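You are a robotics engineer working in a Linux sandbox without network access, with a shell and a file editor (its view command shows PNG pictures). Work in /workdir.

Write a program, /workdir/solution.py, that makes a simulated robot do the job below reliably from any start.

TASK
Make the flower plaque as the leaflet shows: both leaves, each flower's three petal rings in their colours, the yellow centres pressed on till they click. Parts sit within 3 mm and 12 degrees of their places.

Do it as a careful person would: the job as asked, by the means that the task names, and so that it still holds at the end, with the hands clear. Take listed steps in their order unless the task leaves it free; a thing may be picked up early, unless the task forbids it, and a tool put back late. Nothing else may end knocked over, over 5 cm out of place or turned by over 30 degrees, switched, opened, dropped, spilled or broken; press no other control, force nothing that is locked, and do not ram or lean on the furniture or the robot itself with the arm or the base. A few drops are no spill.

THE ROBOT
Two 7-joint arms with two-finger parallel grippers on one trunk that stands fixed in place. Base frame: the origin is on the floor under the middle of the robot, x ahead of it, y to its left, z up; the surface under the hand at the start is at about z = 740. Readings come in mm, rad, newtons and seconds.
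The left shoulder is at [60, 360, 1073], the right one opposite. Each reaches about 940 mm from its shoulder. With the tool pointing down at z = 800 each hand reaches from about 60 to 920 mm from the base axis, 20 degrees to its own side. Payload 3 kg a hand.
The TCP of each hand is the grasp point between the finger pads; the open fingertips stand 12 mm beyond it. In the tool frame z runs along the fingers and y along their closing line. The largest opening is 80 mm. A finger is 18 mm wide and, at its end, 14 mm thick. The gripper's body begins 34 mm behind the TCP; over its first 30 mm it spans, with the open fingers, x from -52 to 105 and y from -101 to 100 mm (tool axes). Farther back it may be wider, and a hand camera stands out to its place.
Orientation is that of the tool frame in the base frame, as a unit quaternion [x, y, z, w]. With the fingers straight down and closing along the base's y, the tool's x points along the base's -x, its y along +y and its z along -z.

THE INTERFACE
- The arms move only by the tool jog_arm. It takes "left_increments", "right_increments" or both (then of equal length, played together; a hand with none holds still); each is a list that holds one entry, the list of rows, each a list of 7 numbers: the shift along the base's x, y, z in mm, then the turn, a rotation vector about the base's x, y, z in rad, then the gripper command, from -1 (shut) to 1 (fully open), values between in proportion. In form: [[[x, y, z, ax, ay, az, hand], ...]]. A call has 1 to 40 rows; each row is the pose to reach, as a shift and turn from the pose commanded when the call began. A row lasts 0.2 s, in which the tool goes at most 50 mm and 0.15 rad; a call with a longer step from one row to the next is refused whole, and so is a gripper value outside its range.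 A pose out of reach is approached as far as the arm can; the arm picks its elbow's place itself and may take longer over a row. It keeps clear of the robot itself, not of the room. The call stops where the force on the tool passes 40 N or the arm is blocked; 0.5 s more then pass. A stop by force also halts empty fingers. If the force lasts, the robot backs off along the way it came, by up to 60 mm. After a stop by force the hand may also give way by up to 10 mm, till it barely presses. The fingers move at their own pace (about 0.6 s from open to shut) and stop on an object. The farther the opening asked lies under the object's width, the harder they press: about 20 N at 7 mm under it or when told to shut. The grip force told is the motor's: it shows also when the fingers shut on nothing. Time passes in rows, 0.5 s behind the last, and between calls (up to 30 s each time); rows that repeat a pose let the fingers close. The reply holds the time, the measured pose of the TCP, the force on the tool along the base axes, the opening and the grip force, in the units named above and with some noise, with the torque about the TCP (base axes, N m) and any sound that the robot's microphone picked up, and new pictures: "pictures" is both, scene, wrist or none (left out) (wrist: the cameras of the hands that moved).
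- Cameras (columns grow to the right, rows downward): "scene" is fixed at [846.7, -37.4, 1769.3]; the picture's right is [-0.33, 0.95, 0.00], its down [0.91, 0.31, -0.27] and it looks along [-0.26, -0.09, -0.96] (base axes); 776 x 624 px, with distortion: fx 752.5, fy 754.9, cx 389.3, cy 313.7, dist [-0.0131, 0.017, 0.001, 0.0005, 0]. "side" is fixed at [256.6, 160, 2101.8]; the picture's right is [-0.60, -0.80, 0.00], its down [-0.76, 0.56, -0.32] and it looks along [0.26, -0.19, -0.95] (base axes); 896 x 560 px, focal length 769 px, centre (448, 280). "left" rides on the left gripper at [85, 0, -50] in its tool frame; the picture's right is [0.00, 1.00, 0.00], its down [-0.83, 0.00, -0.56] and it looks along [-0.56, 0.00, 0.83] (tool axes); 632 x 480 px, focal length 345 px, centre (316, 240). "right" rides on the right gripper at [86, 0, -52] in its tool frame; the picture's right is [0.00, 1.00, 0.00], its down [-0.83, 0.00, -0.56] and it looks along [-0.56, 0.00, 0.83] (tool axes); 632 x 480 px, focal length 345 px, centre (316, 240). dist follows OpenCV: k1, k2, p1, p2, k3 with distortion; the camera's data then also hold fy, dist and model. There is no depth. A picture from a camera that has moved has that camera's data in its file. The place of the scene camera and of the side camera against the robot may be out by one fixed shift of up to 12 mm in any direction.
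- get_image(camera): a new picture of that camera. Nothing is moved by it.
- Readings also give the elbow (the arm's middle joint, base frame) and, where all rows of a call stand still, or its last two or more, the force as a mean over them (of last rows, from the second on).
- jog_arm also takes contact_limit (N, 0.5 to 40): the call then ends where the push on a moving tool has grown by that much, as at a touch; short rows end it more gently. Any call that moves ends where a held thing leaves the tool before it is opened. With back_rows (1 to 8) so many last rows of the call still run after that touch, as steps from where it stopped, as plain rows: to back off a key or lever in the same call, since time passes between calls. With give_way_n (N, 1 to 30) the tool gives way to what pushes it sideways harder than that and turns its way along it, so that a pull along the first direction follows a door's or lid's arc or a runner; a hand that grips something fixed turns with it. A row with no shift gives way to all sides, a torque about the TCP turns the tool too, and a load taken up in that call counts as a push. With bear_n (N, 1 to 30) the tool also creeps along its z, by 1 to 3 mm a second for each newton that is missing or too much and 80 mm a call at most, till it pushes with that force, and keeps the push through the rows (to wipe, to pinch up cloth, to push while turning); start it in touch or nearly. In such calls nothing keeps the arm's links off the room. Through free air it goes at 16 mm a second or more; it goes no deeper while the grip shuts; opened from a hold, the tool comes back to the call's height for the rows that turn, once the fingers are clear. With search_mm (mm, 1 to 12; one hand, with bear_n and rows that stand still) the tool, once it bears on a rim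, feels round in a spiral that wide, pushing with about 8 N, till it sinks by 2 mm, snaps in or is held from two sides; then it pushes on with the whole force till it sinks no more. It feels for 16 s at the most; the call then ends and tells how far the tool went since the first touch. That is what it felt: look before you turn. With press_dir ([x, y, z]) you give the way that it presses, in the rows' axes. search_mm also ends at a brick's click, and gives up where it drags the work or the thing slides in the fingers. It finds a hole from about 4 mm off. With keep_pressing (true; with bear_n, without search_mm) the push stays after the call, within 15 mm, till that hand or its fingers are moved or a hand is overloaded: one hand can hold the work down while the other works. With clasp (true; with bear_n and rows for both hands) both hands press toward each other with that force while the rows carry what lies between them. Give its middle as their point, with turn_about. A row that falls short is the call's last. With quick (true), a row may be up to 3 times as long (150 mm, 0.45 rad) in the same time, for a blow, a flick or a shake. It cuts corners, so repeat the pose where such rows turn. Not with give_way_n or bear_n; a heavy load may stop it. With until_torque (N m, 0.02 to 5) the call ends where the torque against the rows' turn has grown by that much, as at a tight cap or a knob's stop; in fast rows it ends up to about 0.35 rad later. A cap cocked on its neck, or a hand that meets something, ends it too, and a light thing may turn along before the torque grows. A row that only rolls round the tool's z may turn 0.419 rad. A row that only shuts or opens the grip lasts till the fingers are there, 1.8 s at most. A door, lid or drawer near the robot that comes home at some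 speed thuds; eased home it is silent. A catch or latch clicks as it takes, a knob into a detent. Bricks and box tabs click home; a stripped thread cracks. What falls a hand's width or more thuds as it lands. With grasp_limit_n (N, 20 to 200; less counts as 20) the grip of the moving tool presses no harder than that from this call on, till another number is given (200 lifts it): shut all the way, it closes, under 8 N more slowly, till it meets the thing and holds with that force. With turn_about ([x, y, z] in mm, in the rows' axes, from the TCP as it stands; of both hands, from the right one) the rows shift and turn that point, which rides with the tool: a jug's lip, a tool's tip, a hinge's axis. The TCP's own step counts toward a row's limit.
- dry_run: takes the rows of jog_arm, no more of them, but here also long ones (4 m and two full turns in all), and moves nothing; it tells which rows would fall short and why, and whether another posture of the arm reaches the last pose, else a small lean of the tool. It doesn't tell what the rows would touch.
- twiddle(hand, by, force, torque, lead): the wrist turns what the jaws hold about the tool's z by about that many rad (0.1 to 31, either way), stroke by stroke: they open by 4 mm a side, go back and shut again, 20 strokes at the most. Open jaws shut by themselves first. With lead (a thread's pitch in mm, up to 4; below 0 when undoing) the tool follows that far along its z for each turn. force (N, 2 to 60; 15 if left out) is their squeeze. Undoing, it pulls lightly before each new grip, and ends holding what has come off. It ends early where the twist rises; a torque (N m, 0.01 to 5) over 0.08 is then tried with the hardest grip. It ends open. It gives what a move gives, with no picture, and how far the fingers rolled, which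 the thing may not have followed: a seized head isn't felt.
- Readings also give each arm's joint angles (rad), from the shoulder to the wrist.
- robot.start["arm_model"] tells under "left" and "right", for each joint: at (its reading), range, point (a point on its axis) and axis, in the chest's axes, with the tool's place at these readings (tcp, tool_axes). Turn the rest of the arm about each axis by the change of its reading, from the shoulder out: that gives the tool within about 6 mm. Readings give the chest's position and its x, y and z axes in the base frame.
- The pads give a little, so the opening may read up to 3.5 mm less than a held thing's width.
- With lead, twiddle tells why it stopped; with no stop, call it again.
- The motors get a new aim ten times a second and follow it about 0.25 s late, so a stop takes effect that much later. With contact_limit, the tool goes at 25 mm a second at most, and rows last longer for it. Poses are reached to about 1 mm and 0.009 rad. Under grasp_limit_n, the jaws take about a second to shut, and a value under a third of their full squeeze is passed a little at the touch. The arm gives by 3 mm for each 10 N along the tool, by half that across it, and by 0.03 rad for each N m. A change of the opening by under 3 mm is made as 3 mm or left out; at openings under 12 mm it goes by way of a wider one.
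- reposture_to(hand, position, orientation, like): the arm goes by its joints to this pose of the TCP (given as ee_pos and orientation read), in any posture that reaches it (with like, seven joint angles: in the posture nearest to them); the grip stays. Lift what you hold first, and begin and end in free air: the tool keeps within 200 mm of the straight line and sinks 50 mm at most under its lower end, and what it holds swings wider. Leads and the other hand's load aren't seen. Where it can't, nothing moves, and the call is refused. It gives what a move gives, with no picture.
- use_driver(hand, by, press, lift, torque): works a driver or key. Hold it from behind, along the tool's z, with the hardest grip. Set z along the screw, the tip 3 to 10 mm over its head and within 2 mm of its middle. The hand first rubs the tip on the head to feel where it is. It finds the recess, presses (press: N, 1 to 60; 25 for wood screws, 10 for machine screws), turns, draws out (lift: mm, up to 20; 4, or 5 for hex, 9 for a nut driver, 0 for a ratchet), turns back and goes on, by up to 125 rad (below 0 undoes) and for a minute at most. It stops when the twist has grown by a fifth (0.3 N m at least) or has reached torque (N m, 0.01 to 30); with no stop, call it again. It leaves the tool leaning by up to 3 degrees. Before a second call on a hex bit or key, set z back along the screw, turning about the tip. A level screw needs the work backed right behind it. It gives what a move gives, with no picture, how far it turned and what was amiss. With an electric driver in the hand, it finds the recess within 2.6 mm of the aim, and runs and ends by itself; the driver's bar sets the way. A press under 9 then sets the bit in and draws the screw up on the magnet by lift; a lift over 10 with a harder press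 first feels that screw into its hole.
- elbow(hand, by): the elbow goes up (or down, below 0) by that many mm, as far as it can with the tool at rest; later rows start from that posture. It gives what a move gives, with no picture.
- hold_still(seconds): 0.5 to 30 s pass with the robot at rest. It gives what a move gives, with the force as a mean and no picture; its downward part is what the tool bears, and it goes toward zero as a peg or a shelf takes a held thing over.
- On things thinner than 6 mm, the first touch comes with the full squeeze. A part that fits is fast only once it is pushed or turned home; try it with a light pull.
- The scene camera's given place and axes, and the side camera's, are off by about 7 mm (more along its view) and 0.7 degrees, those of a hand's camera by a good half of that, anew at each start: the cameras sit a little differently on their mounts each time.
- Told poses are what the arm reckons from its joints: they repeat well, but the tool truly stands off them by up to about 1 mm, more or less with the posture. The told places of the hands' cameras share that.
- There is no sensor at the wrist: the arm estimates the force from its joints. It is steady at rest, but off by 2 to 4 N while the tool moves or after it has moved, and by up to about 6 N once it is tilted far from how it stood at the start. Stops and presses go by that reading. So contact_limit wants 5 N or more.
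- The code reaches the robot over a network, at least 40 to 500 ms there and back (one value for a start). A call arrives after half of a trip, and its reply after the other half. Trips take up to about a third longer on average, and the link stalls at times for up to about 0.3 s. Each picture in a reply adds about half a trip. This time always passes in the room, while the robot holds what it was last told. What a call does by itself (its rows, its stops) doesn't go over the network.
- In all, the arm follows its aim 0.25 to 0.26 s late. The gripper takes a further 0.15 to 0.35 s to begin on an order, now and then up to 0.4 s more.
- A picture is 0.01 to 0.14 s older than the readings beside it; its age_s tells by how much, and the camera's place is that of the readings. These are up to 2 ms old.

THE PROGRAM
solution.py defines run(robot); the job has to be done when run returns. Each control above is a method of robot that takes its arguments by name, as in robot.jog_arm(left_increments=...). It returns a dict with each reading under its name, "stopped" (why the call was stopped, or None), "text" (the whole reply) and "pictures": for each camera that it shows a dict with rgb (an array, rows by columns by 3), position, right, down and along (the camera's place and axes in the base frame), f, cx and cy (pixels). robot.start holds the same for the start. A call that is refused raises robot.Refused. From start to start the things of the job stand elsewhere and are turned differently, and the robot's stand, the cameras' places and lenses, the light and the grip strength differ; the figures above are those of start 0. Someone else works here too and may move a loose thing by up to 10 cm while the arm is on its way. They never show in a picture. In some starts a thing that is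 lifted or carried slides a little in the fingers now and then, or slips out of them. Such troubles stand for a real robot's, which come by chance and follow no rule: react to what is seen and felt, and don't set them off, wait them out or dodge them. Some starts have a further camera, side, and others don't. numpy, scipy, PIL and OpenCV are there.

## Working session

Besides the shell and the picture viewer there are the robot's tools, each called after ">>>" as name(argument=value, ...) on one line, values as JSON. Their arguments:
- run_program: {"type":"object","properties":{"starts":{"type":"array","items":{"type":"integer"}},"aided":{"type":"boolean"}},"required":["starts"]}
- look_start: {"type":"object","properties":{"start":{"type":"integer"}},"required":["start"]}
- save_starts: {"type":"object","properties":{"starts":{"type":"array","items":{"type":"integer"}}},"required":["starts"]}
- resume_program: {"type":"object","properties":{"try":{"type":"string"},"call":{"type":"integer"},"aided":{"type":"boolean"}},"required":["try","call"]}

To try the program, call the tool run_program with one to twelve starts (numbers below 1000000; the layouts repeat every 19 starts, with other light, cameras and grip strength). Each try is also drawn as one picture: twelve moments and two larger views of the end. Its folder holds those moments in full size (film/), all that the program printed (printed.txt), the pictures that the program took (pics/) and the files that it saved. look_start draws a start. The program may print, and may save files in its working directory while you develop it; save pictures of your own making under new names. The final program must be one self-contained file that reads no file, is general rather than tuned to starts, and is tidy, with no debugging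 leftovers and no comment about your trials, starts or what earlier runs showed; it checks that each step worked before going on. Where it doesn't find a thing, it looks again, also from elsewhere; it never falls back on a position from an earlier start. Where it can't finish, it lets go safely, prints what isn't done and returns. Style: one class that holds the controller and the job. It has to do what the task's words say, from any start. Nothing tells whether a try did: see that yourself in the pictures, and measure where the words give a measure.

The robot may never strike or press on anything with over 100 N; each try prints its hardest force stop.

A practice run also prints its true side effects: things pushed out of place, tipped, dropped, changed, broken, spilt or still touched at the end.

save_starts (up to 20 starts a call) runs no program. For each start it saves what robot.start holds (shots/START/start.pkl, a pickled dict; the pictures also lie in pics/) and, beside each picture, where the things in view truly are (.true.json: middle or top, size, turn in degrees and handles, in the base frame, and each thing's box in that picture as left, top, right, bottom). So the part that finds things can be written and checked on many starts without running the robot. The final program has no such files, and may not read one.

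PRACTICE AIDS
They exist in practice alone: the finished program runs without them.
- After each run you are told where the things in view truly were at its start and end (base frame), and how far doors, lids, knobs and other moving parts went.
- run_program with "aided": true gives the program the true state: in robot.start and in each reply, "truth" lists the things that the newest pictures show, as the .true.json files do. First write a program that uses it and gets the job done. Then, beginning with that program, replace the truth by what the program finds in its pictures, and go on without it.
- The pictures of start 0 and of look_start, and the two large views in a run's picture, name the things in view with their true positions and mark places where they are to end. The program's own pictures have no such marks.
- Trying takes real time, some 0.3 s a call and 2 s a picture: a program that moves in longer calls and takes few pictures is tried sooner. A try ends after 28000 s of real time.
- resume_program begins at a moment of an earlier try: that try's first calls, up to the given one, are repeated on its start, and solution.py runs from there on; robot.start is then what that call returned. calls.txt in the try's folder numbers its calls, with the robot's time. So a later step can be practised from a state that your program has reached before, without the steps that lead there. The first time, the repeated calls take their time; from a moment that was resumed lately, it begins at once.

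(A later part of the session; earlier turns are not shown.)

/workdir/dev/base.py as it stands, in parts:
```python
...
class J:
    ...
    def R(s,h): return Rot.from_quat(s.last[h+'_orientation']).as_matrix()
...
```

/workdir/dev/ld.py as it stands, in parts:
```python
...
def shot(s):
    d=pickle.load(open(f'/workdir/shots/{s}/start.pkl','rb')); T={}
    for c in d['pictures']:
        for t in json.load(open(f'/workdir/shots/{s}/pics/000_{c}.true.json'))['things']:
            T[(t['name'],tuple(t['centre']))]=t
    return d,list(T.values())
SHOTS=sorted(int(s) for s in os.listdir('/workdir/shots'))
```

```bash
cd /workdir; cat dev/ba1.py; cat dev/cal0.py; cat dev/ringfit.py; cat dev/e3.py
```

```text
from ld import *
from scipy.optimize import least_squares
from scipy.spatial import cKDTree
from scipy import ndimage as ndi
D=load('004','*plaque')
def dashes(rgb):
    f=cv2.GaussianBlur(rgb.astype(np.float32),(0,0),0.7)
    b=f[...,2]
    bg=cv2.morphologyEx(b,cv2.MORPH_OPEN,cv2.getStructuringElement(cv2.MORPH_ELLIPSE,(9,9)))
    th=b-bg
    m=(th>0.28*bg)&(f[...,0]>f[...,2]*1.02)&(th>14)
    n,lab,st,cen=cv2.connectedComponentsWithStats(m.astype(np.uint8))
    out=[]
    for k in range(1,n):
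        if 3<=st[k,4]<=250:
            x,y,w,h=st[k,:4]
            mm=lab[y:y+h,x:x+w]==k; t=th[y:y+h,x:x+w]*mm; t=np.maximum(t-0.5*t.max(),0)
            c=ndi.center_of_mass(t); out.append([x+c[1],y+c[0]])
    return np.array(out)
def toplane(p,uv,z):
    r=p['along']+((uv[:,0]-p['cx'])/p['f'])[:,None]*p['right']+((uv[:,1]-p['cy'])/p['f'])[:,None]*p['down']
    return p['position']+r*((z-p['position'][2])/r[:,2])[:,None]
def polydist(P,V):
    d=[];s=[];acc=0
    for a,b in zip(V,np.roll(V,-1,0)):
        L=np.linalg.norm(b-a); t=np.clip((P-a)@(b-a)/L**2,0,1); d.append(np.linalg.norm(P-a-t[:,None]*(b-a),axis=1)); s.append(acc+t*L); acc+=L
    d=np.array(d); k=d.argmin(0); return d.min(0),np.array(s)[k,np.arange(len(P))],acc
V=np.array([[118,-49],[118,49],[-96,49],[-118,27],[-118,-27],[-96,-49.]])
if __name__=='__main__':
    obs=[]
    for d in D:
        p=d['pictures']['right']; uv=dashes(p['rgb']); X=toplane(p,uv,760)
        P=np.c_[-(X[:,1]+130),X[:,0]-663]
        # fit homography to outline
        def H(x,P): 
            w=1+P@x[6:8]*1e-4; return (P+x[:2]+P@x[2:6].reshape(2,2)*1e-2)/w[:,None]
        x=np.zeros(8)
        for th in (7,3,1.2):
            k=polydist(H(x,P),V)[0]<th
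            x=least_squares(lambda x:np.r_[polydist(H(x,P[k]),V)[0],0.1*x],x+1e-3,loss='soft_l1',f_scale=0.3).x
        dd,s,L=polydist(H(x,P),V); k=dd<1
        obs.append((uv[k],H(x,P)[k])); print(k.sum(),np.median(dd[k]),x)
    pickle.dump(obs,open('obs.pkl','wb'))
    for i in (2,4): 
        s=np.sort(polydist(obs[i][1],V)[1]); print(L,s)
from ba2 import *
CAM=np.array([86,0,-51.]); CR=Rot.from_rotvec([-26.8,-26.82,87.15],degrees=True).as_matrix()
def told(d,h='right'):
    T=camT(d['pictures'][h]); T[:3,3]=d['readings'][h+'_ee_pos']+T[:3,:3]@CR.T@CAM; return T
Mfit,Cf=pickle.load(open('ba.pkl','rb'))
A=[told(d) for d in D]
def r2(x,raw=False):
    o=[]
    for a,c in zip(A,Cf):
        m=B0@se3(x[:6])@c; t=a@se3(x[6:12])
        o.append(np.r_[m[:3,3]-t[:3,3],Rot.from_matrix(m[:3,:3]@t[:3,:3].T).as_rotvec(degrees=True)*(1 if raw else 3)])
    return np.array(o) if raw else np.ravel(o)
q=least_squares(r2,np.zeros(12)); X=se3(q.x[6:])
def pose(d): return told(d)@X
def rectw(T,rgb,c,z,ru,rv,s,ang=0):
    U,W=np.meshgrid(np.arange(-ru,ru,1/s),-np.arange(-rv,rv,1/s)); a=np.radians(ang)
    uv=pr(T,np.c_[c[0]+U.ravel()*np.cos(a)-W.ravel()*np.sin(a),c[1]+U.ravel()*np.sin(a)+W.ravel()*np.cos(a),np.full(U.size,z)]).reshape(*U.shape,2).astype(np.float32)
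    return cv2.remap(rgb,uv[...,0],uv[...,1],cv2.INTER_CUBIC)
if __name__=='__main__':
    print(q.x,r2(q.x,True).std(0))
    L=load('004','*leaf')
    ims=[rectw(pose(d),d['pictures']['right']['rgb'],(768,-185),758,40,22,11,-94) for d in L[:4]]
    for im in ims:
        for u in range(-40,41,10): cv2.line(im,(int((u+40)*11),0),(int((u+40)*11),15),(255,0,0))
        cv2.drawMarker(im,(440,242),(255,0,0))
    # leaflet
    p=load('002','lf2')[0]['pictures']['right']['rgb']
    src=np.array([[1313,87],[1250,604],[238,611],[236,94]],float)/6; 
    src=np.array([364.5,344.5])-(src+0.5/6)+0.0
    s=3.3; dst=np.array([[125,56],[125,-56],[-99,-56],[-99,56]])*[s,-s]+[440,242]
    ims.append(cv2.warpPerspective(p,cv2.getPerspectiveTransform(src.astype('f'),dst.astype('f')),(880,484),flags=cv2.INTER_CUBIC))
    im=ims[-1]
    for c in [(-66,-14),(6,18),(80,-14),(-66.5,33.8),(-41.4,27.1),(3.2,-33.8),(29,-30.2)]: cv2.drawMarker(im,(int(c[0]*s+440),int(242-c[1]*s)),(0,255,255),markerSize=6)
    f=im.astype('f')
    for c in [(-66,-14),(6,18),(80,-14)]:
        o=[]
        for rad in (26,20,12.5):
            a=np.radians(np.arange(360)); v=cv2.remap(f,((c[0]+rad*np.cos(a))*s+440).astype('f')[None],(242-(c[1]+rad*np.sin(a))*s).astype('f')[None],cv2.INTER_LINEAR)[0]
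            z=(v*np.exp(6j*a)[:,None]).sum(0); o.append((np.degrees(np.angle(z))/6%30).round(1))
        print(c,o)
    tile(ims,2,'m1.png')
from cal0 import *
from scipy.interpolate import CubicSpline
def sample(img,uv):
    uv=uv.astype(np.float32); return cv2.remap(img,uv[...,0],uv[...,1],cv2.INTER_LINEAR,borderMode=cv2.BORDER_REPLICATE)
def petal(rim,n=27):
    full=np.vstack([rim*[1,-1,1],rim[-2::-1]]); c=CubicSpline(np.linspace(0,1,len(full)),full); t=np.linspace(0.02,0.98,n)
    return c(t),c(t,1)
def outline(sh,eye,low=None):
    rim=sh[:-5].reshape(-1,3).copy(); rim[-1,1]=0; hub,hole,h,th,_=sh[-5:]
    p,t=petal(rim); R=Rot.from_euler('z',np.arange(6)[:,None]*60,degrees=True).as_matrix()
    P=np.concatenate([p@r.T for r in R]); T=np.concatenate([t@r.T for r in R])
    if low is None: low=(np.cross(T,[0,0,1])*(eye-P)).sum(1)>0
    P=P-np.outer(low,[0,0,th])
    a=np.r_[np.arange(30)/30,np.arange(14)/14]*2*np.pi; r=np.r_[[hub]*30,[hole]*14]
    return np.r_[P,np.c_[r*np.cos(a),r*np.sin(a),np.full(44,h)]],np.r_[T,np.c_[-np.sin(a),np.cos(a),0*a]],low
def edges(img,uv,n,reach):
    s=np.arange(-reach-1,reach+1.01,0.5); t=np.c_[n[:,1],-n[:,0]]
    pr_=sum(sample(img,uv[:,None]+s[None,:,None]*n[:,None]+k*t[:,None]) for k in(-1,0,1))/3
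    g=np.linalg.norm(pr_[:,2:]-pr_[:,:-2],axis=2); s=s[1:-1]
    pk=(g[:,1:-1]>=g[:,2:])&(g[:,1:-1]>=g[:,:-2]); sc=np.sqrt(g[:,1:-1])*pk*np.exp(-0.5*(s[1:-1]/reach)**2); k=sc.argmax(1)+1; i=np.arange(len(k))
    a,b,c=g[i,k-1],g[i,k],g[i,k+1]
    return s[k]+0.25*(a-c)/np.minimum(a-2*b+c,-1e-3),b*(sc.max(1)>0)
if __name__=='__main__':
  out=[]
  for nm,c,yaw,R,H,W in [('large_pink',(676,-397),-3,28,11,9.6),('medium_purple',(642,-322),55,22,10,7.4),('small_cream',(608,-402),-4,16.5,8.3,5.4)]:
    L=load('004','*'+nm); Ts=[pose(d) for d in L]; ims=[cv2.GaussianBlur(d['pictures']['right']['rgb'].astype('f'),(0,0),0.6) for d in L]; n=len(L)
    f=np.array([0.05,.25,.47,.68,.86,.965,1]); w=np.array([.33,.58,.86,1,.83,.42,0])
    rim=np.c_[7.5+f*(R-7.5),w*W,4+(H-4.5)*f]; sh=np.r_[rim.ravel(),7.5,2.1,5,0.8,0]; sh0=sh.copy()
    x=np.r_[c,yaw,np.zeros(3*n),sh]
    def world(x,i,low=None):
        Rr=Rot.from_euler('z',x[2],degrees=True).as_matrix(); t=np.r_[x[:2],748.4]+x[3+3*i:6+3*i]
        P,T,low=outline(x[3+3*n:],(Ts[i][:3,3]-t)@Rr,low); return P@Rr.T+t,T@Rr.T,low
    for reach in (8,6,5,4,3,2.5,2,2,1.5,1.5):
        E=[]
        for i in range(n):
            P,T,low=world(x,i); uv=pr(Ts[i],P); tt=pr(Ts[i],P+0.01*T)-uv; nn=np.c_[tt[:,1],-tt[:,0]]/np.linalg.norm(tt,axis=1)[:,None]
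            o,g=edges(ims[i],uv,nn,reach); ok=(uv[:,1]>4)&(uv[:,1]<475)&(g>3); E.append((uv+o[:,None]*nn,nn,ok*np.minimum(g/10,1),low))
        def res(x):
            r=[((pr(Ts[i],world(x,i,E[i][3])[0])-E[i][0])*E[i][1]).sum(1)*E[i][2] for i in range(n)]
            rim=x[3+3*n:-5].reshape(-1,3)
            return np.concatenate(r+[x[3:3+3*n]*2,(x[3+3*n:]-sh0)*0.1,np.diff(rim-sh0[:-5].reshape(-1,3),2,axis=0).ravel()*0.3])
        r=least_squares(res,x,loss='cauchy',f_scale=0.25*reach,max_nfev=6); x=r.x
    sh=x[3+3*n:]; print(nm,x[:3],np.median(abs(r.fun))*1.48,x[3:3+3*n].reshape(-1,3).std(0),sh[-5:]); print(sh[:-5].reshape(-1,3).round(2).tolist())
    for i in (1,2,3,6):
        uv=pr(Ts[i],world(x,i)[0]); cc=uv.mean(0); rad=R*4; s=230/rad; im=crop(L[i]['pictures']['right']['rgb'],cc,rad,s)
        for u in (uv-cc+rad)*s: cv2.circle(im,(int(round(u[0])),int(round(u[1]))),1,(0,255,255),-1)
        out.append(im)
  tile(out,4,'m1.png')
def run(robot):
    j=J(robot); h='right'
    j.move('left',[560,130,850],tool(-70,-25))
    post=np.array([649,-64.])
    for nm,zt,w,seat,ty,offs in [('large pink',755,52,760,30,[(0,0),(0,1),(0,1.6),(0,-1.6),(0,2.4),(0,0)]),('medium purple',754,41,764.5,0,[(0,0)]),('small cream',752,31,769,30,[(0,0)])]:
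        t=j.thing(nm); c=t['centre']; yaw=(t['yaw']+30)%60-30
        j.move(h,[c[0],c[1],830],tool(yaw),g=w+14,quiet=True)
        j.fine(h,[c[0],c[1],zt+12],tool(yaw))
        j.grip(h,w-9); dz=j.p(h)[2]-748
        j.move(h,[c[0],c[1],830],quiet=True); j.move(h,[*post,830],tool(ty),quiet=True)
        for o in offs:
            print('offset',o)
            j.fine(h,[*(post+o),785+dz],tool(ty),name='hover')
            j.move(h,[*j.p(h)[:2],seat+2+dz],v=2,contact_limit=5,name='ins'); j.shot('left','insL')
            print('bottom z',j.p(h)[2]-dz,[t for t in j.last['truth'] if nm in t['name']])
            if o is not offs[-1] or len(offs)>1 and offs.index(o)==0 and not getattr(j,'done0',0): j.move(h,[*j.p(h)[:2],787+dz],v=6,quiet=True); j.done0=1
        j.move(h,[*j.p(h)[:2],seat-3+dz],v=1,contact_limit=5,name='seat');print('bottom z',j.p(h)[2]-dz)
        j.grip(h,w+8); j.move(h,j.p(h)+[30,0,45],name='done',v=20) if 0 else j.move(h,j.p(h)+[0,0,45],name='done'); j.shot('left','doneL')
        print([t for t in j.last['truth'] if nm in t['name']])
    c=[577,-273]
    j.move(h,[*c,830],tool(0),g=30,quiet=True); j.fine(h,[*c,756+12],tool(0)); j.grip(h,0); dz=j.p(h)[2]-748
    j.move(h,[*c,830],quiet=True); j.move(h,[*post,830],tool(0),quiet=True)
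    for o in [(0,2.4),(0,1.6),(0,1),(0,0)]:
        print('offset',o)
        j.fine(h,[*(post+o),785+dz],tool(0),name='hover')
        j.move(h,[*j.p(h)[:2],770+dz],v=1.5,contact_limit=5,name='ins'); j.shot('left','insL')
        print('bottom z',j.p(h)[2]-dz)
        if o!=(0,0): j.move(h,[*j.p(h)[:2],787+dz],v=6,quiet=True)
    for k in range(3):
        j.move(h,j.p(h)-[0,0,8],v=0.8,contact_limit=10,name='press'); j.shot('left','pressL')
        print('bottom z',j.p(h)[2]-dz,j.last.keys(),[t for t in j.last['truth'] if 'centre' in t['name'] and t['centre'][2]>760])
        if j.last['right_ft_force'][2]>22: break
    j.move(h,j.p(h)+[0,0,8],v=2)
    j.grip(h,24); j.move(h,j.p(h)+[0,0,45],name='done'); j.shot('left','doneL')
```

View /workdir/start0/pics/000_scene.png

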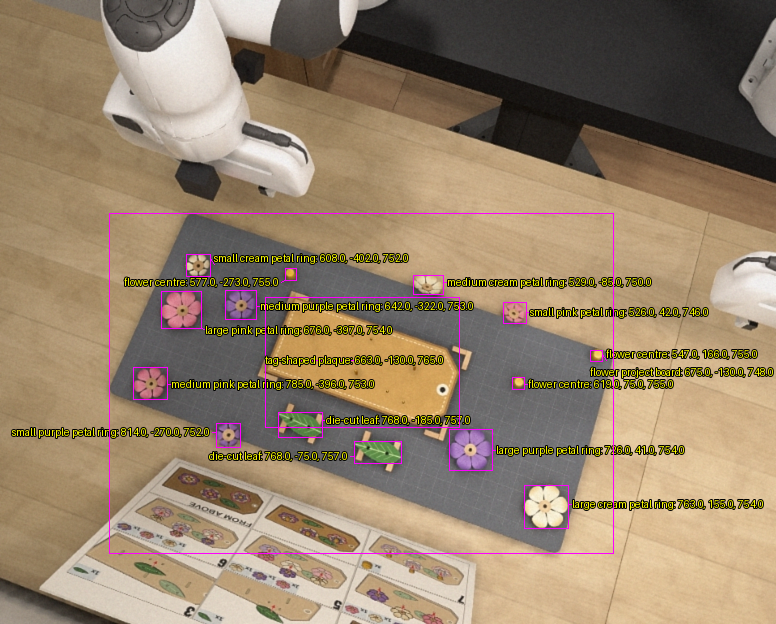

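```bash
cd /workdir/dev; cat > t1.py <<'E'
from ld import *
for s in range(19):
    d,T=shot(s)
    pl=[t for t in T if 'plaque' in t['name']][0]
    print('S',s,pl['centre'],list(d['pictures']), np.round(d['left_ee_pos']),np.round(d['right_ee_pos']))
    o=[]
    for t in T:
        if any(k in t['name'] for k in('ring','centre','petal')):
            o.append(f"{''.join(w[:2] for w in t['name'].split()[:2])}({t['centre'][0]:.0f},{t['centre'][1]:.0f},{t['centre'][2]:.0f}"+(f" T{t['tilt']:.0f}" if t.get('tilt',0)>3 else '')+')')
    print('  ',' '.join(o))
d,T=shot(0)
for t in T: print(t)
E
python t1.py | cut -c1-420
```

```text
S 0 [663.0, -130.0, 765.0] ['scene', 'right', 'left', 'side'] [ 563.  275. 1084.] [ 562. -317. 1019.]
   lapi(676,-397,754) lacr(763,155,754) lapu(726,41,754) mecr(529,-85,750 T37) mepu(642,-322,753) mepi(785,-396,753) smpu(814,-270,752) smpi(526,42,746 T16) smcr(608,-402,752) flce(577,-273,755) flce(547,166,755) flce(619,75,755)
S 1 [613.0, -180.0, 765.0] ['scene', 'right', 'left', 'side'] [ 665.  209. 1029.] [ 593. -243. 1002.]
   lapi(530,-368,754) lacr(632,148,750 T31) lapu(663,37,754) mecr(489,-44,753) mepu(639,-349,753) mepi(499,-297,753) smpu(742,-306,752) smpi(764,93,752) smcr(538,-458,752) flce(520,72,755) flce(577,108,755) flce(507,-229,755)
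S 2 [613.0, -230.0, 765.0] ['scene', 'right', 'left', 'side'] [ 519.  -11. 1091.] [ 388. -402.  985.]
   lapi(489,-431,754) lacr(617,-13,754) lapu(740,-43,754) mecr(479,-196,749 T37) mepu(649,-438,753) mepi(597,-535,753) smpu(729,-360,752) smpi(532,89,752) smcr(519,-512,752) flce(742,15,755) flce(514,-594,747 T90) flce(488,-256,755)
S 3 [663.0, -130.0, 765.0] ['scene', 'right', 'left', 'side'] [ 681.  109. 1057.] [ 584. -312.  987.]
   lapi(527,-249,750 T30) lacr(710,176,754) lapu(798,21,754) mecr(565,155,753) mepu(761,-399,753) mepi(667,-431,753) smpu(770,-289,752) smpi(537,-5,752) smcr(543,-402,752) flce(585,-139,755) flce(523,-307,747) flce(646,79,755)
S 4 [713.0, -130.0, 765.0] ['scene', 'right', 'left', 'side'] [ 502.  109. 1084.] [ 540. -343. 1043.]
   lapi(844,-416,754) lacr(633,75,754) lapu(822,13,754) mecr(590,-15,753) mepu(574,-348,747 T11) mepi(684,-463,746 T10) smpu(820,-260,752) smpi(805,177,752) smcr(663,-325,752) flce(759,139,755) flce(623,-421,755) flce(572,-227,747)
S 5 [613.0, -180.0, 765.0] ['scene', 'right', 'left', 'side'] [ 659.  177. 1087.] [ 599. -300. 1017.]
   lapi(678,-507,750 T32) lacr(516,145,752 T34) lapu(683,26,754) mecr(695,138,753) mepu(480,-174,751 T41) mepi(473,-508,746 T6) smpu(755,-379,752) smpi(586,-4,752) smcr(516,-429,752) flce(502,-226,755) flce(524,84,755) flce(464,-136,747 T90)
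S 6 [663.0, -130.0, 765.0] ['scene', 'right', 'left', 'side'] [571. 151. 994.] [ 544. -392. 1088.]
   lapi(529,-296,751 T32) lacr(542,150,754) lapu(729,61,754) mecr(601,71,753) mepu(660,-353,753) mepi(736,-405,753) smpu(734,-339,752) smpi(554,6,752) smcr(679,-429,752) flce(755,124,755) flce(639,-459,747) flce(530,-479,747 T90)
S 7 [663.0, -130.0, 765.0] ['scene', 'right', 'left', 'side'] [480.  75. 998.] [ 415. -345. 1038.]
   lapi(562,-290,754) lacr(669,111,754) lapu(782,79,754) mecr(583,162,753) mepu(623,-426,753) mepi(714,-406,753) smpu(775,-284,752) smpi(688,37,752) smcr(522,-137,745 T6) flce(580,-9,755) flce(604,-347,755) flce(540,-3,755)
S 8 [663.0, -180.0, 765.0] ['scene', 'right', 'left', 'side'] [ 681.   38. 1059.] [ 512. -366.  986.]
   lapi(549,-185,754) lacr(556,-85,754) lapu(786,16,754) mecr(521,43,746 T9) mepu(745,-455,753) mepi(548,-506,750 T36) smpu(751,-388,752) smpi(612,128,752) smcr(609,-355,752) flce(596,15,755) flce(557,-275,755) flce(764,-533,747)
S 9 [663.0, -180.0, 765.0] ['scene', 'right', 'left', 'side'] [ 653.  162. 1036.] [ 472. -281. 1077.]
   lapi(556,-375,754) lacr(806,81,754) lapu(785,-26,754) mecr(579,119,753) mepu(526,-207,749 T32) mepi(730,-434,753) smpu(820,-179,749 T41) smpi(544,49,752) smcr(550,-458,752) flce(548,-270,755) flce(524,-84,747) flce(747,-484,755)
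S 10 [663.0, -130.0, 765.0] ['scene', 'right', 'left', 'side'] [ 561.  220. 1016.] [ 581. -213. 1013.]
   lapi(545,-307,754) lacr(745,143,754) lapu(799,58,754) mecr(574,102,753) mepu(558,-43,753) mepi(705,-344,753) smpu(804,-281,752) smpi(704,56,752) smcr(591,-402,752) flce(568,-199,755) flce(553,157,755) flce(522,-419,747)
S 11 [663.0, -180.0, 765.0] ['scene', 'right', 'left', 'side'] [532.  45. 985.] [ 532. -439. 1069.]
   lapi(541,-287,754) lacr(709,136,754) lapu(775,16,754) mecr(569,131,753) mepu(823,-464,749 T33) mepi(546,-368,753) smpu(760,-365,752) smpi(558,-142,752) smcr(631,-372,752) flce(584,72,755) flce(523,-198,747) flce(744,-431,755)
S 12 [713.0, -230.0, 765.0] ['scene', 'right', 'left', 'side'] [ 617.  124. 1044.] [ 530. -339. 1090.]
   lapi(634,-542,754) lacr(658,50,754) lapu(826,-96,754) mecr(738,4,753) mepu(575,-184,747 T15) mepi(749,-556,750 T35) smpu(810,-361,752) smpi(821,21,752) smcr(698,-438,752) flce(629,-127,755) flce(571,-448,747) flce(785,-478,755)
S 13 [663.0, -130.0, 765.0] ['scene', 'right', 'left', 'side'] [ 582.  220. 1072.] [ 446. -297. 1037.]
   lapi(529,-299,751 T33) lacr(749,161,754) lapu(802,79,754) mecr(560,149,753) mepu(670,-315,753) mepi(677,-399,753) smpu(813,-334,752) smpi(628,142,752) smcr(603,-461,746 T11) flce(525,-14,747) flce(559,-224,755) flce(788,-417,755)
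S 14 [613.0, -130.0, 765.0] ['scene', 'right', 'left', 'side'] [511. 164. 990.] [ 516. -266. 1040.]
   lapi(742,-383,754) lacr(555,145,754) lapu(733,37,754) mecr(769,142,751 T41) mepu(563,-392,753) mepi(484,-460,747 T15) smpu(716,-296,752) smpi(646,83,752) smcr(678,-462,745 T7) flce(514,-260,755) flce(517,-105,755) flce(507,20,755)
S 15 [613.0, -130.0, 765.0] ['scene', 'right', 'left', 'side'] [ 553.  144. 1060.] [ 576. -321. 1042.]
   lapi(506,-189,754) lacr(616,82,754) lapu(710,67,754) mecr(504,52,753) mepu(719,-359,753) mepi(640,-313,753) smpu(770,-18,749 T43) smpi(524,117,752) smcr(583,-383,752) flce(596,161,755) flce(506,-296,755) flce(532,-16,755)
S 16 [713.0, -230.0, 765.0] ['scene', 'right', 'left', 'side'] [ 432.  554. 1054.] [ 469. -385. 1050.]
   lapi(674,-558,750 T30) lacr(660,51,754) lapu(821,-66,754) mecr(869,37,751 T40) mepu(784,-556,750 T39) mepi(857,-494,753) smpu(846,-372,752) smpi(750,-54,752) smcr(603,-541,752) flce(623,-87,755) flce(587,-225,755) flce(598,-494,755)
S 17 [613.0, -130.0, 765.0] ['scene', 'right', 'left', 'side'] [ 647.  156. 1019.] [ 565. -286. 1088.]
   lapi(525,-431,754) lacr(582,199,748 T19) lapu(731,77,754) mecr(616,44,753) mepu(620,-315,753) mepi(719,-433,753) smpu(751,-262,752) smpi(674,198,748 T34) smcr(771,-372,749 T41) flce(548,-371,755) flce(477,-125,747) flce(510,-10,755)
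S 18 [713.0, -180.0, 765.0] ['scene', 'right', 'left', 'side'] [ 677.  118. 1074.] [ 488. -319. 1079.]
   lapi(582,-273,753 T35) lacr(626,112,754) lapu(839,-16,754) mecr(713,12,753) mepu(660,-493,753) mepi(775,-510,747 T14) smpu(785,-362,752) smpi(579,-75,748 T40) smcr(654,-431,752) flce(631,-326,755) flce(606,15,755) flce(572,-390,747)
{'name': 'die-cut leaf', 'centre': [768.0, -75.0, 757.0], 'size': [64.0, 28.0, 2.0], 'yaw': -87.0, 'tilt': 0, 'foot_top_z': [756.0, 758.0], 'box': [375, 222, 402, 244]}
{'name': 'die-cut leaf', 'centre': [768.0, -185.0, 757.0], 'size': [64.0, 28.0, 2.0], 'yaw': -94.0, 'tilt': 0, 'foot_top_z': [756.0, 758.0], 'box': [422, 192, 450, 210]}
{'name': 'large pink petal ring', 'centre': [676.0, -397.0, 754.0], 'size': [56.0, 52.0, 11.0], 'yaw': -3.0, 'tilt': 0, 'foot_top_z': [748.0, 759.0]}
{'name': 'large cream petal ring', 'centre': [763.0, 155.0, 754.0], 'size': [56.0, 52.0, 11.0], 'yaw': -6.0, 'tilt': 0, 'foot_top_z': [748.0, 759.0], 'box': [272, 291, 303, 318]}
{'name': 'large purple petal ring', 'centre': [726.0, 41.0, 754.0], 'size': [56.0, 52.0, 11.0], 'yaw': 172.0, 'tilt': 0, 'foot_top_z': [748.0, 759.0], 'box': [335, 271, 366, 298]}
{'name': 'medium cream petal ring', 'centre': [529.0, -85.0, 750.0], 'size': [44.0, 41.0, 10.0], 'yaw': 110.0, 'tilt': 37, 'foot_top_z': [729.0, 771.0], 'box': [460, 318, 483, 340]}
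{'name': 'medium purple petal ring', 'centre': [642.0, -322.0, 753.0], 'size': [44.0, 41.0, 10.0], 'yaw': 55.0, 'tilt': 0, 'foot_top_z': [748.0, 758.0], 'box': [522, 199, 545, 219]}
{'name': 'medium pink petal ring', 'centre': [785.0, -396.0, 753.0], 'size': [44.0, 41.0, 10.0], 'yaw': -58.0, 'tilt': 0, 'foot_top_z': [748.0, 758.0], 'box': [506, 125, 528, 144]}
{'name': 'small purple petal ring', 'centre': [814.0, -270.0, 752.0], 'size': [33.0, 31.0, 8.0], 'yaw': 113.0, 'tilt': 0, 'foot_top_z': [748.0, 756.0], 'box': [449, 152, 466, 166]}
{'name': 'small pink petal ring', 'centre': [526.0, 42.0, 746.0], 'size': [33.0, 31.0, 8.0], 'yaw': 160.0, 'tilt': 16, 'foot_top_z': [737.0, 755.0], 'box': [406, 363, 424, 381]}
{'name': 'small cream petal ring', 'centre': [608.0, -402.0, 752.0], 'size': [33.0, 31.0, 8.0], 'yaw': -4.0, 'tilt': 0, 'foot_top_z': [748.0, 756.0]}
{'name': 'flower centre', 'centre': [577.0, -273.0, 755.0], 'size': [14.0, 14.0, 15.0], 'yaw': -2.0, 'tilt': 0, 'foot_top_z': [748.0, 763.0], 'box': [531, 245, 539, 254]}
{'name': 'flower centre', 'centre': [547.0, 166.0, 755.0], 'size': [14.0, 14.0, 15.0], 'yaw': -32.0, 'tilt': 0, 'foot_top_z': [748.0, 763.0], 'box': [346, 399, 355, 408]}
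{'name': 'flower centre', 'centre': [619.0, 75.0, 755.0], 'size': [14.0, 14.0, 15.0], 'yaw': -161.0, 'tilt': 0, 'foot_top_z': [748.0, 763.0], 'box': [365, 336, 373, 346]}
{'name': 'tag-shaped plaque', 'centre': [663.0, -130.0, 765.0], 'size': [250.0, 112.0, 34.0], 'yaw': -90.0, 'tilt': 0, 'foot_top_z': [748.0, 782.0], 'box': [382, 199, 517, 313]}
{'name': 'flower project board', 'centre': [675.0, -130.0, 748.0], 'size': [640.0, 280.0, 16.0], 'yaw': -90.0, 'tilt': 0, 'foot_top_z': [740.0, 756.0], 'box': [259, 114, 600, 416]}
```

```bash
cd /workdir/dev; cat > t1.py <<'E'
from ld import *
for s in SHOTS[::3]:
    d,T=shot(s)
    for h in ('left','right'):
        p=d['pictures'][h]; R=Rot.from_quat(d[h+'_orientation']).as_matrix()
        C=np.c_[p['right'],p['down'],p['along']]
        print(s,h,(p['position']-d[h+'_ee_pos'])@R,Rot.from_matrix(R.T@C).as_rotvec(degrees=True),p['f'],p['rgb'].shape,[k for k in p if k not in('rgb','position','right','down','along','f','cx','cy')])
print({k:v for k,v in d['pictures']['scene'].items() if k!='rgb'})
print(d.keys()); print(d['arm_model']['right'])
E
python t1.py | cut -c1-1500; ls ../runs/006_start0 | head -20; head -c 900 ../runs/006_start0/calls.txt
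```

```text
0 left [ 85.4     0.171 -50.5  ] [-26.749 -26.794  87.221] 345.3 (480, 632, 3) ['age_s']
0 right [ 86.6   0.1 -50.9] [-26.785 -26.766  87.13 ] 345.3 (480, 632, 3) ['age_s']
3 left [ 85.9  -0.1 -52.7] [-26.707 -26.793  87.03 ] 345.3 (480, 632, 3) ['age_s']
3 right [ 86.301   0.    -50.427] [-26.769 -26.866  86.98 ] 345.3 (480, 632, 3) ['age_s']
6 left [ 86.1  -0.1 -52.2] [-26.784 -26.748  86.98 ] 345.3 (480, 632, 3) ['age_s']
6 right [ 84.6  -0.2 -48.9] [-26.722 -26.726  86.98 ] 345.3 (480, 632, 3) ['age_s']
9 left [ 86.9   0.  -52.8] [-26.834 -26.72   86.996] 345.3 (480, 632, 3) ['age_s']
9 right [ 86.9  -0.1 -50.9] [-26.747 -26.709  86.999] 345.3 (480, 632, 3) ['age_s']
12 left [ 86.7    -0.127 -52.6  ] [-26.765 -26.78   87.09 ] 345.3 (480, 632, 3) ['age_s']
12 right [ 86.601  -0.159 -51.399] [-26.74  -26.712  87.03 ] 345.3 (480, 632, 3) ['age_s']
15 left [ 86.304  -0.373 -52.027] [-26.816 -26.786  87.037] 345.3 (480, 632, 3) ['age_s']
15 right [ 86.     -0.128 -51.2  ] [-26.768 -26.775  87.125] 345.3 (480, 632, 3) ['age_s']
18 left [ 86.2  -0.4 -52.6] [-26.772 -26.757  87.159] 345.3 (480, 632, 3) ['age_s']
18 right [ 85.902   0.002 -50.728] [-26.802 -26.839  87.126] 345.3 (480, 632, 3) ['age_s']
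21 left [ 86.8   0.1 -52.4] [-26.784 -26.832  87.093] 345.3 (480, 632, 3) ['age_s']
21 right [ 86.799   0.2   -50.574] [-26.752 -26.857  87.045] 345.3 (480, 632, 3) ['age_s']
39 left [ 86.2     0.172 -52.8  ] [-26.787 -26.744  87.129] 345.3 (480, 632, 3) ['age_s']
39 right [ 86.005   0.2   -51.156] [-26.833 -26.77   87.103] 345.3 (480, 632, 3) ['age_s']
101 left [ 86.4   0.2 -52.5] [-26.804 -26.928  87.072] 345.3 (480, 632, 3) ['age_s']
101 right [ 87.001   0.048 -51.   ] [-26.773 -26.947  87.082] 345.3 (480, 632, 3) ['age_s']
1004 left [ 87.   -0.1 -52.5] [-26.878 -26.746  87.058] 345.3 (480, 632, 3) ['age_s']
1004 right [ 86.8  -0.3 -50.9] [-26.88  -26.804  86.993] 345.3 (480, 632, 3) ['age_s']
77777 left [ 86.599   0.473 -52.4  ] [-26.762 -26.868  87.202] 345.3 (480, 632, 3) ['age_s']
77777 right [ 86.6   0.3 -50. ] [-26.745 -26.821  87.148] 345.3 (480, 632, 3) ['age_s']
{'position': array([ 856.9,  -33.4, 1703.7]), 'right': array([0.039, 0.999, 0.   ]), 'down': array([ 0.947, -0.037, -0.319]), 'along': array([-0.318,  0.012, -0.948]), 'f': 701.7, 'cx': 389.3, 'cy': 313.7, 'fy': 703.9, 'dist': array([-0.013,  0.017,  0.001,  0.001,  0.   ]), 'model': 'radial', 'age_s': 0.053}
dict_keys(['stopped', 'text', 't', 'left_ee_pos', 'left_orientation', 'left_ft_force', 'left_ft_torque', 'left_opening', 'left_gripper_force', 'left_joint angles', 'left_elbow', 'right_ee_pos', 'right_orientation', 'right_ft_force', 'right_ft_torque', 'right_opening', 'right_gripper_force', 'right_joint angles', 'right_elbow', 'chest position', 'chest axes', 'pictures', 'arm_model'])
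{'at': [0.2145, 0.00471, 0.09844, 2.26491, -0.00035, 0.87214, 0.31364], 'range': [[-2.86234, 2.86234], [-1.72788, 1.72788], [-2.86234, 2.86234], [0.10472, 3.03687], [-2.86234, 2.86234], [-0.57596, 3.12414], [-3.64774, 2.07694]], 'point': [[60.0, -360.0, 0.0], [60.0, -360.0, 0.0], [61.4, -359.7, 316.0], [139.9, -334.3, 315.6], [470.1, -227.3, 131.7], [470.1, -227.3, 131.7], [553.8, -200.2, 24.7]], 'axis': [[0.0, 0.0, 1.0], [-0.2129, 0.9771, 0.0], [0.0046, 0.001, 1.0], [-0.3079, 0.9514, 0.0005], [0.7283, 0.236, -0.6433], [-0.3081, 0.9513, 0.0002], [-0.0002, 0.0002, -1.0]], 'slides': [False, False, False, False, False, False, False], 'tcp': [553.8, -200.2, -75.3], 'tool_axes': [[-1.0, 0.0004, 0.0002], [0.0004, 1.0, 0.0002], [-0.0002, 0.0002, -1.0]]}
000_hover.pkl
001_ins.pkl
002_insL.pkl
003_hover.pkl
004_ins.pkl
005_insL.pkl
006_hover.pkl
007_ins.pkl
008_insL.pkl
009_hover.pkl
010_ins.pkl
011_insL.pkl
012_hover.pkl
013_ins.pkl
014_insL.pkl
015_hover.pkl
016_ins.pkl
017_insL.pkl
018_seat.pkl
019_done.pkl
1 3.0 s jog_arm
2 5.4 s jog_arm
3 7.2 s jog_arm
4 9.5 s jog_arm
5 11.0 s jog_arm
6 14.2 s jog_arm
7 15.8 s jog_arm
8 17.2 s jog_arm
9 18.5 s jog_arm
10 19.9 s jog_arm
11 21.3 s jog_arm
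12 21.8 s get_image
13 25.7 s jog_arm
14 26.4 s get_image
15 28.9 s jog_arm
16 30.3 s jog_arm
17 30.8 s get_image
18 34.6 s jog_arm
19 35.3 s get_image
20 37.8 s jog_arm
21 39.2 s jog_arm
22 40.5 s jog_arm
23 42.0 s jog_arm
24 43.4 s jog_arm
25 44.8 s jog_arm
26 45.3 s get_image
27 47.4 s jog_arm
28 48.1 s get_image
29 49.8 s jog_arm
30 51.2 s jog_arm
31 51.7 s get_image
32 55.5 s jog_arm
33 56.2 s get_image
34 58.7 s jog_arm
35 60.1 s jog_arm
36 61.5 s jog_arm
37 62.9 s jog_arm
38 64.3 s jog_arm
39 65.7 s jog_arm
40 66.2 s get_image
41 68.1 s jog_arm
42 68.8 s get_image
43 70.5 s jog_arm
44 71.9 s jog_arm
45 73.3 s jog_arm
46 74.7 s jog_arm
47 76.1 s jog_arm
48 77.6 s jog_arm
49 78.1 s get_image
50 82.0 s
```

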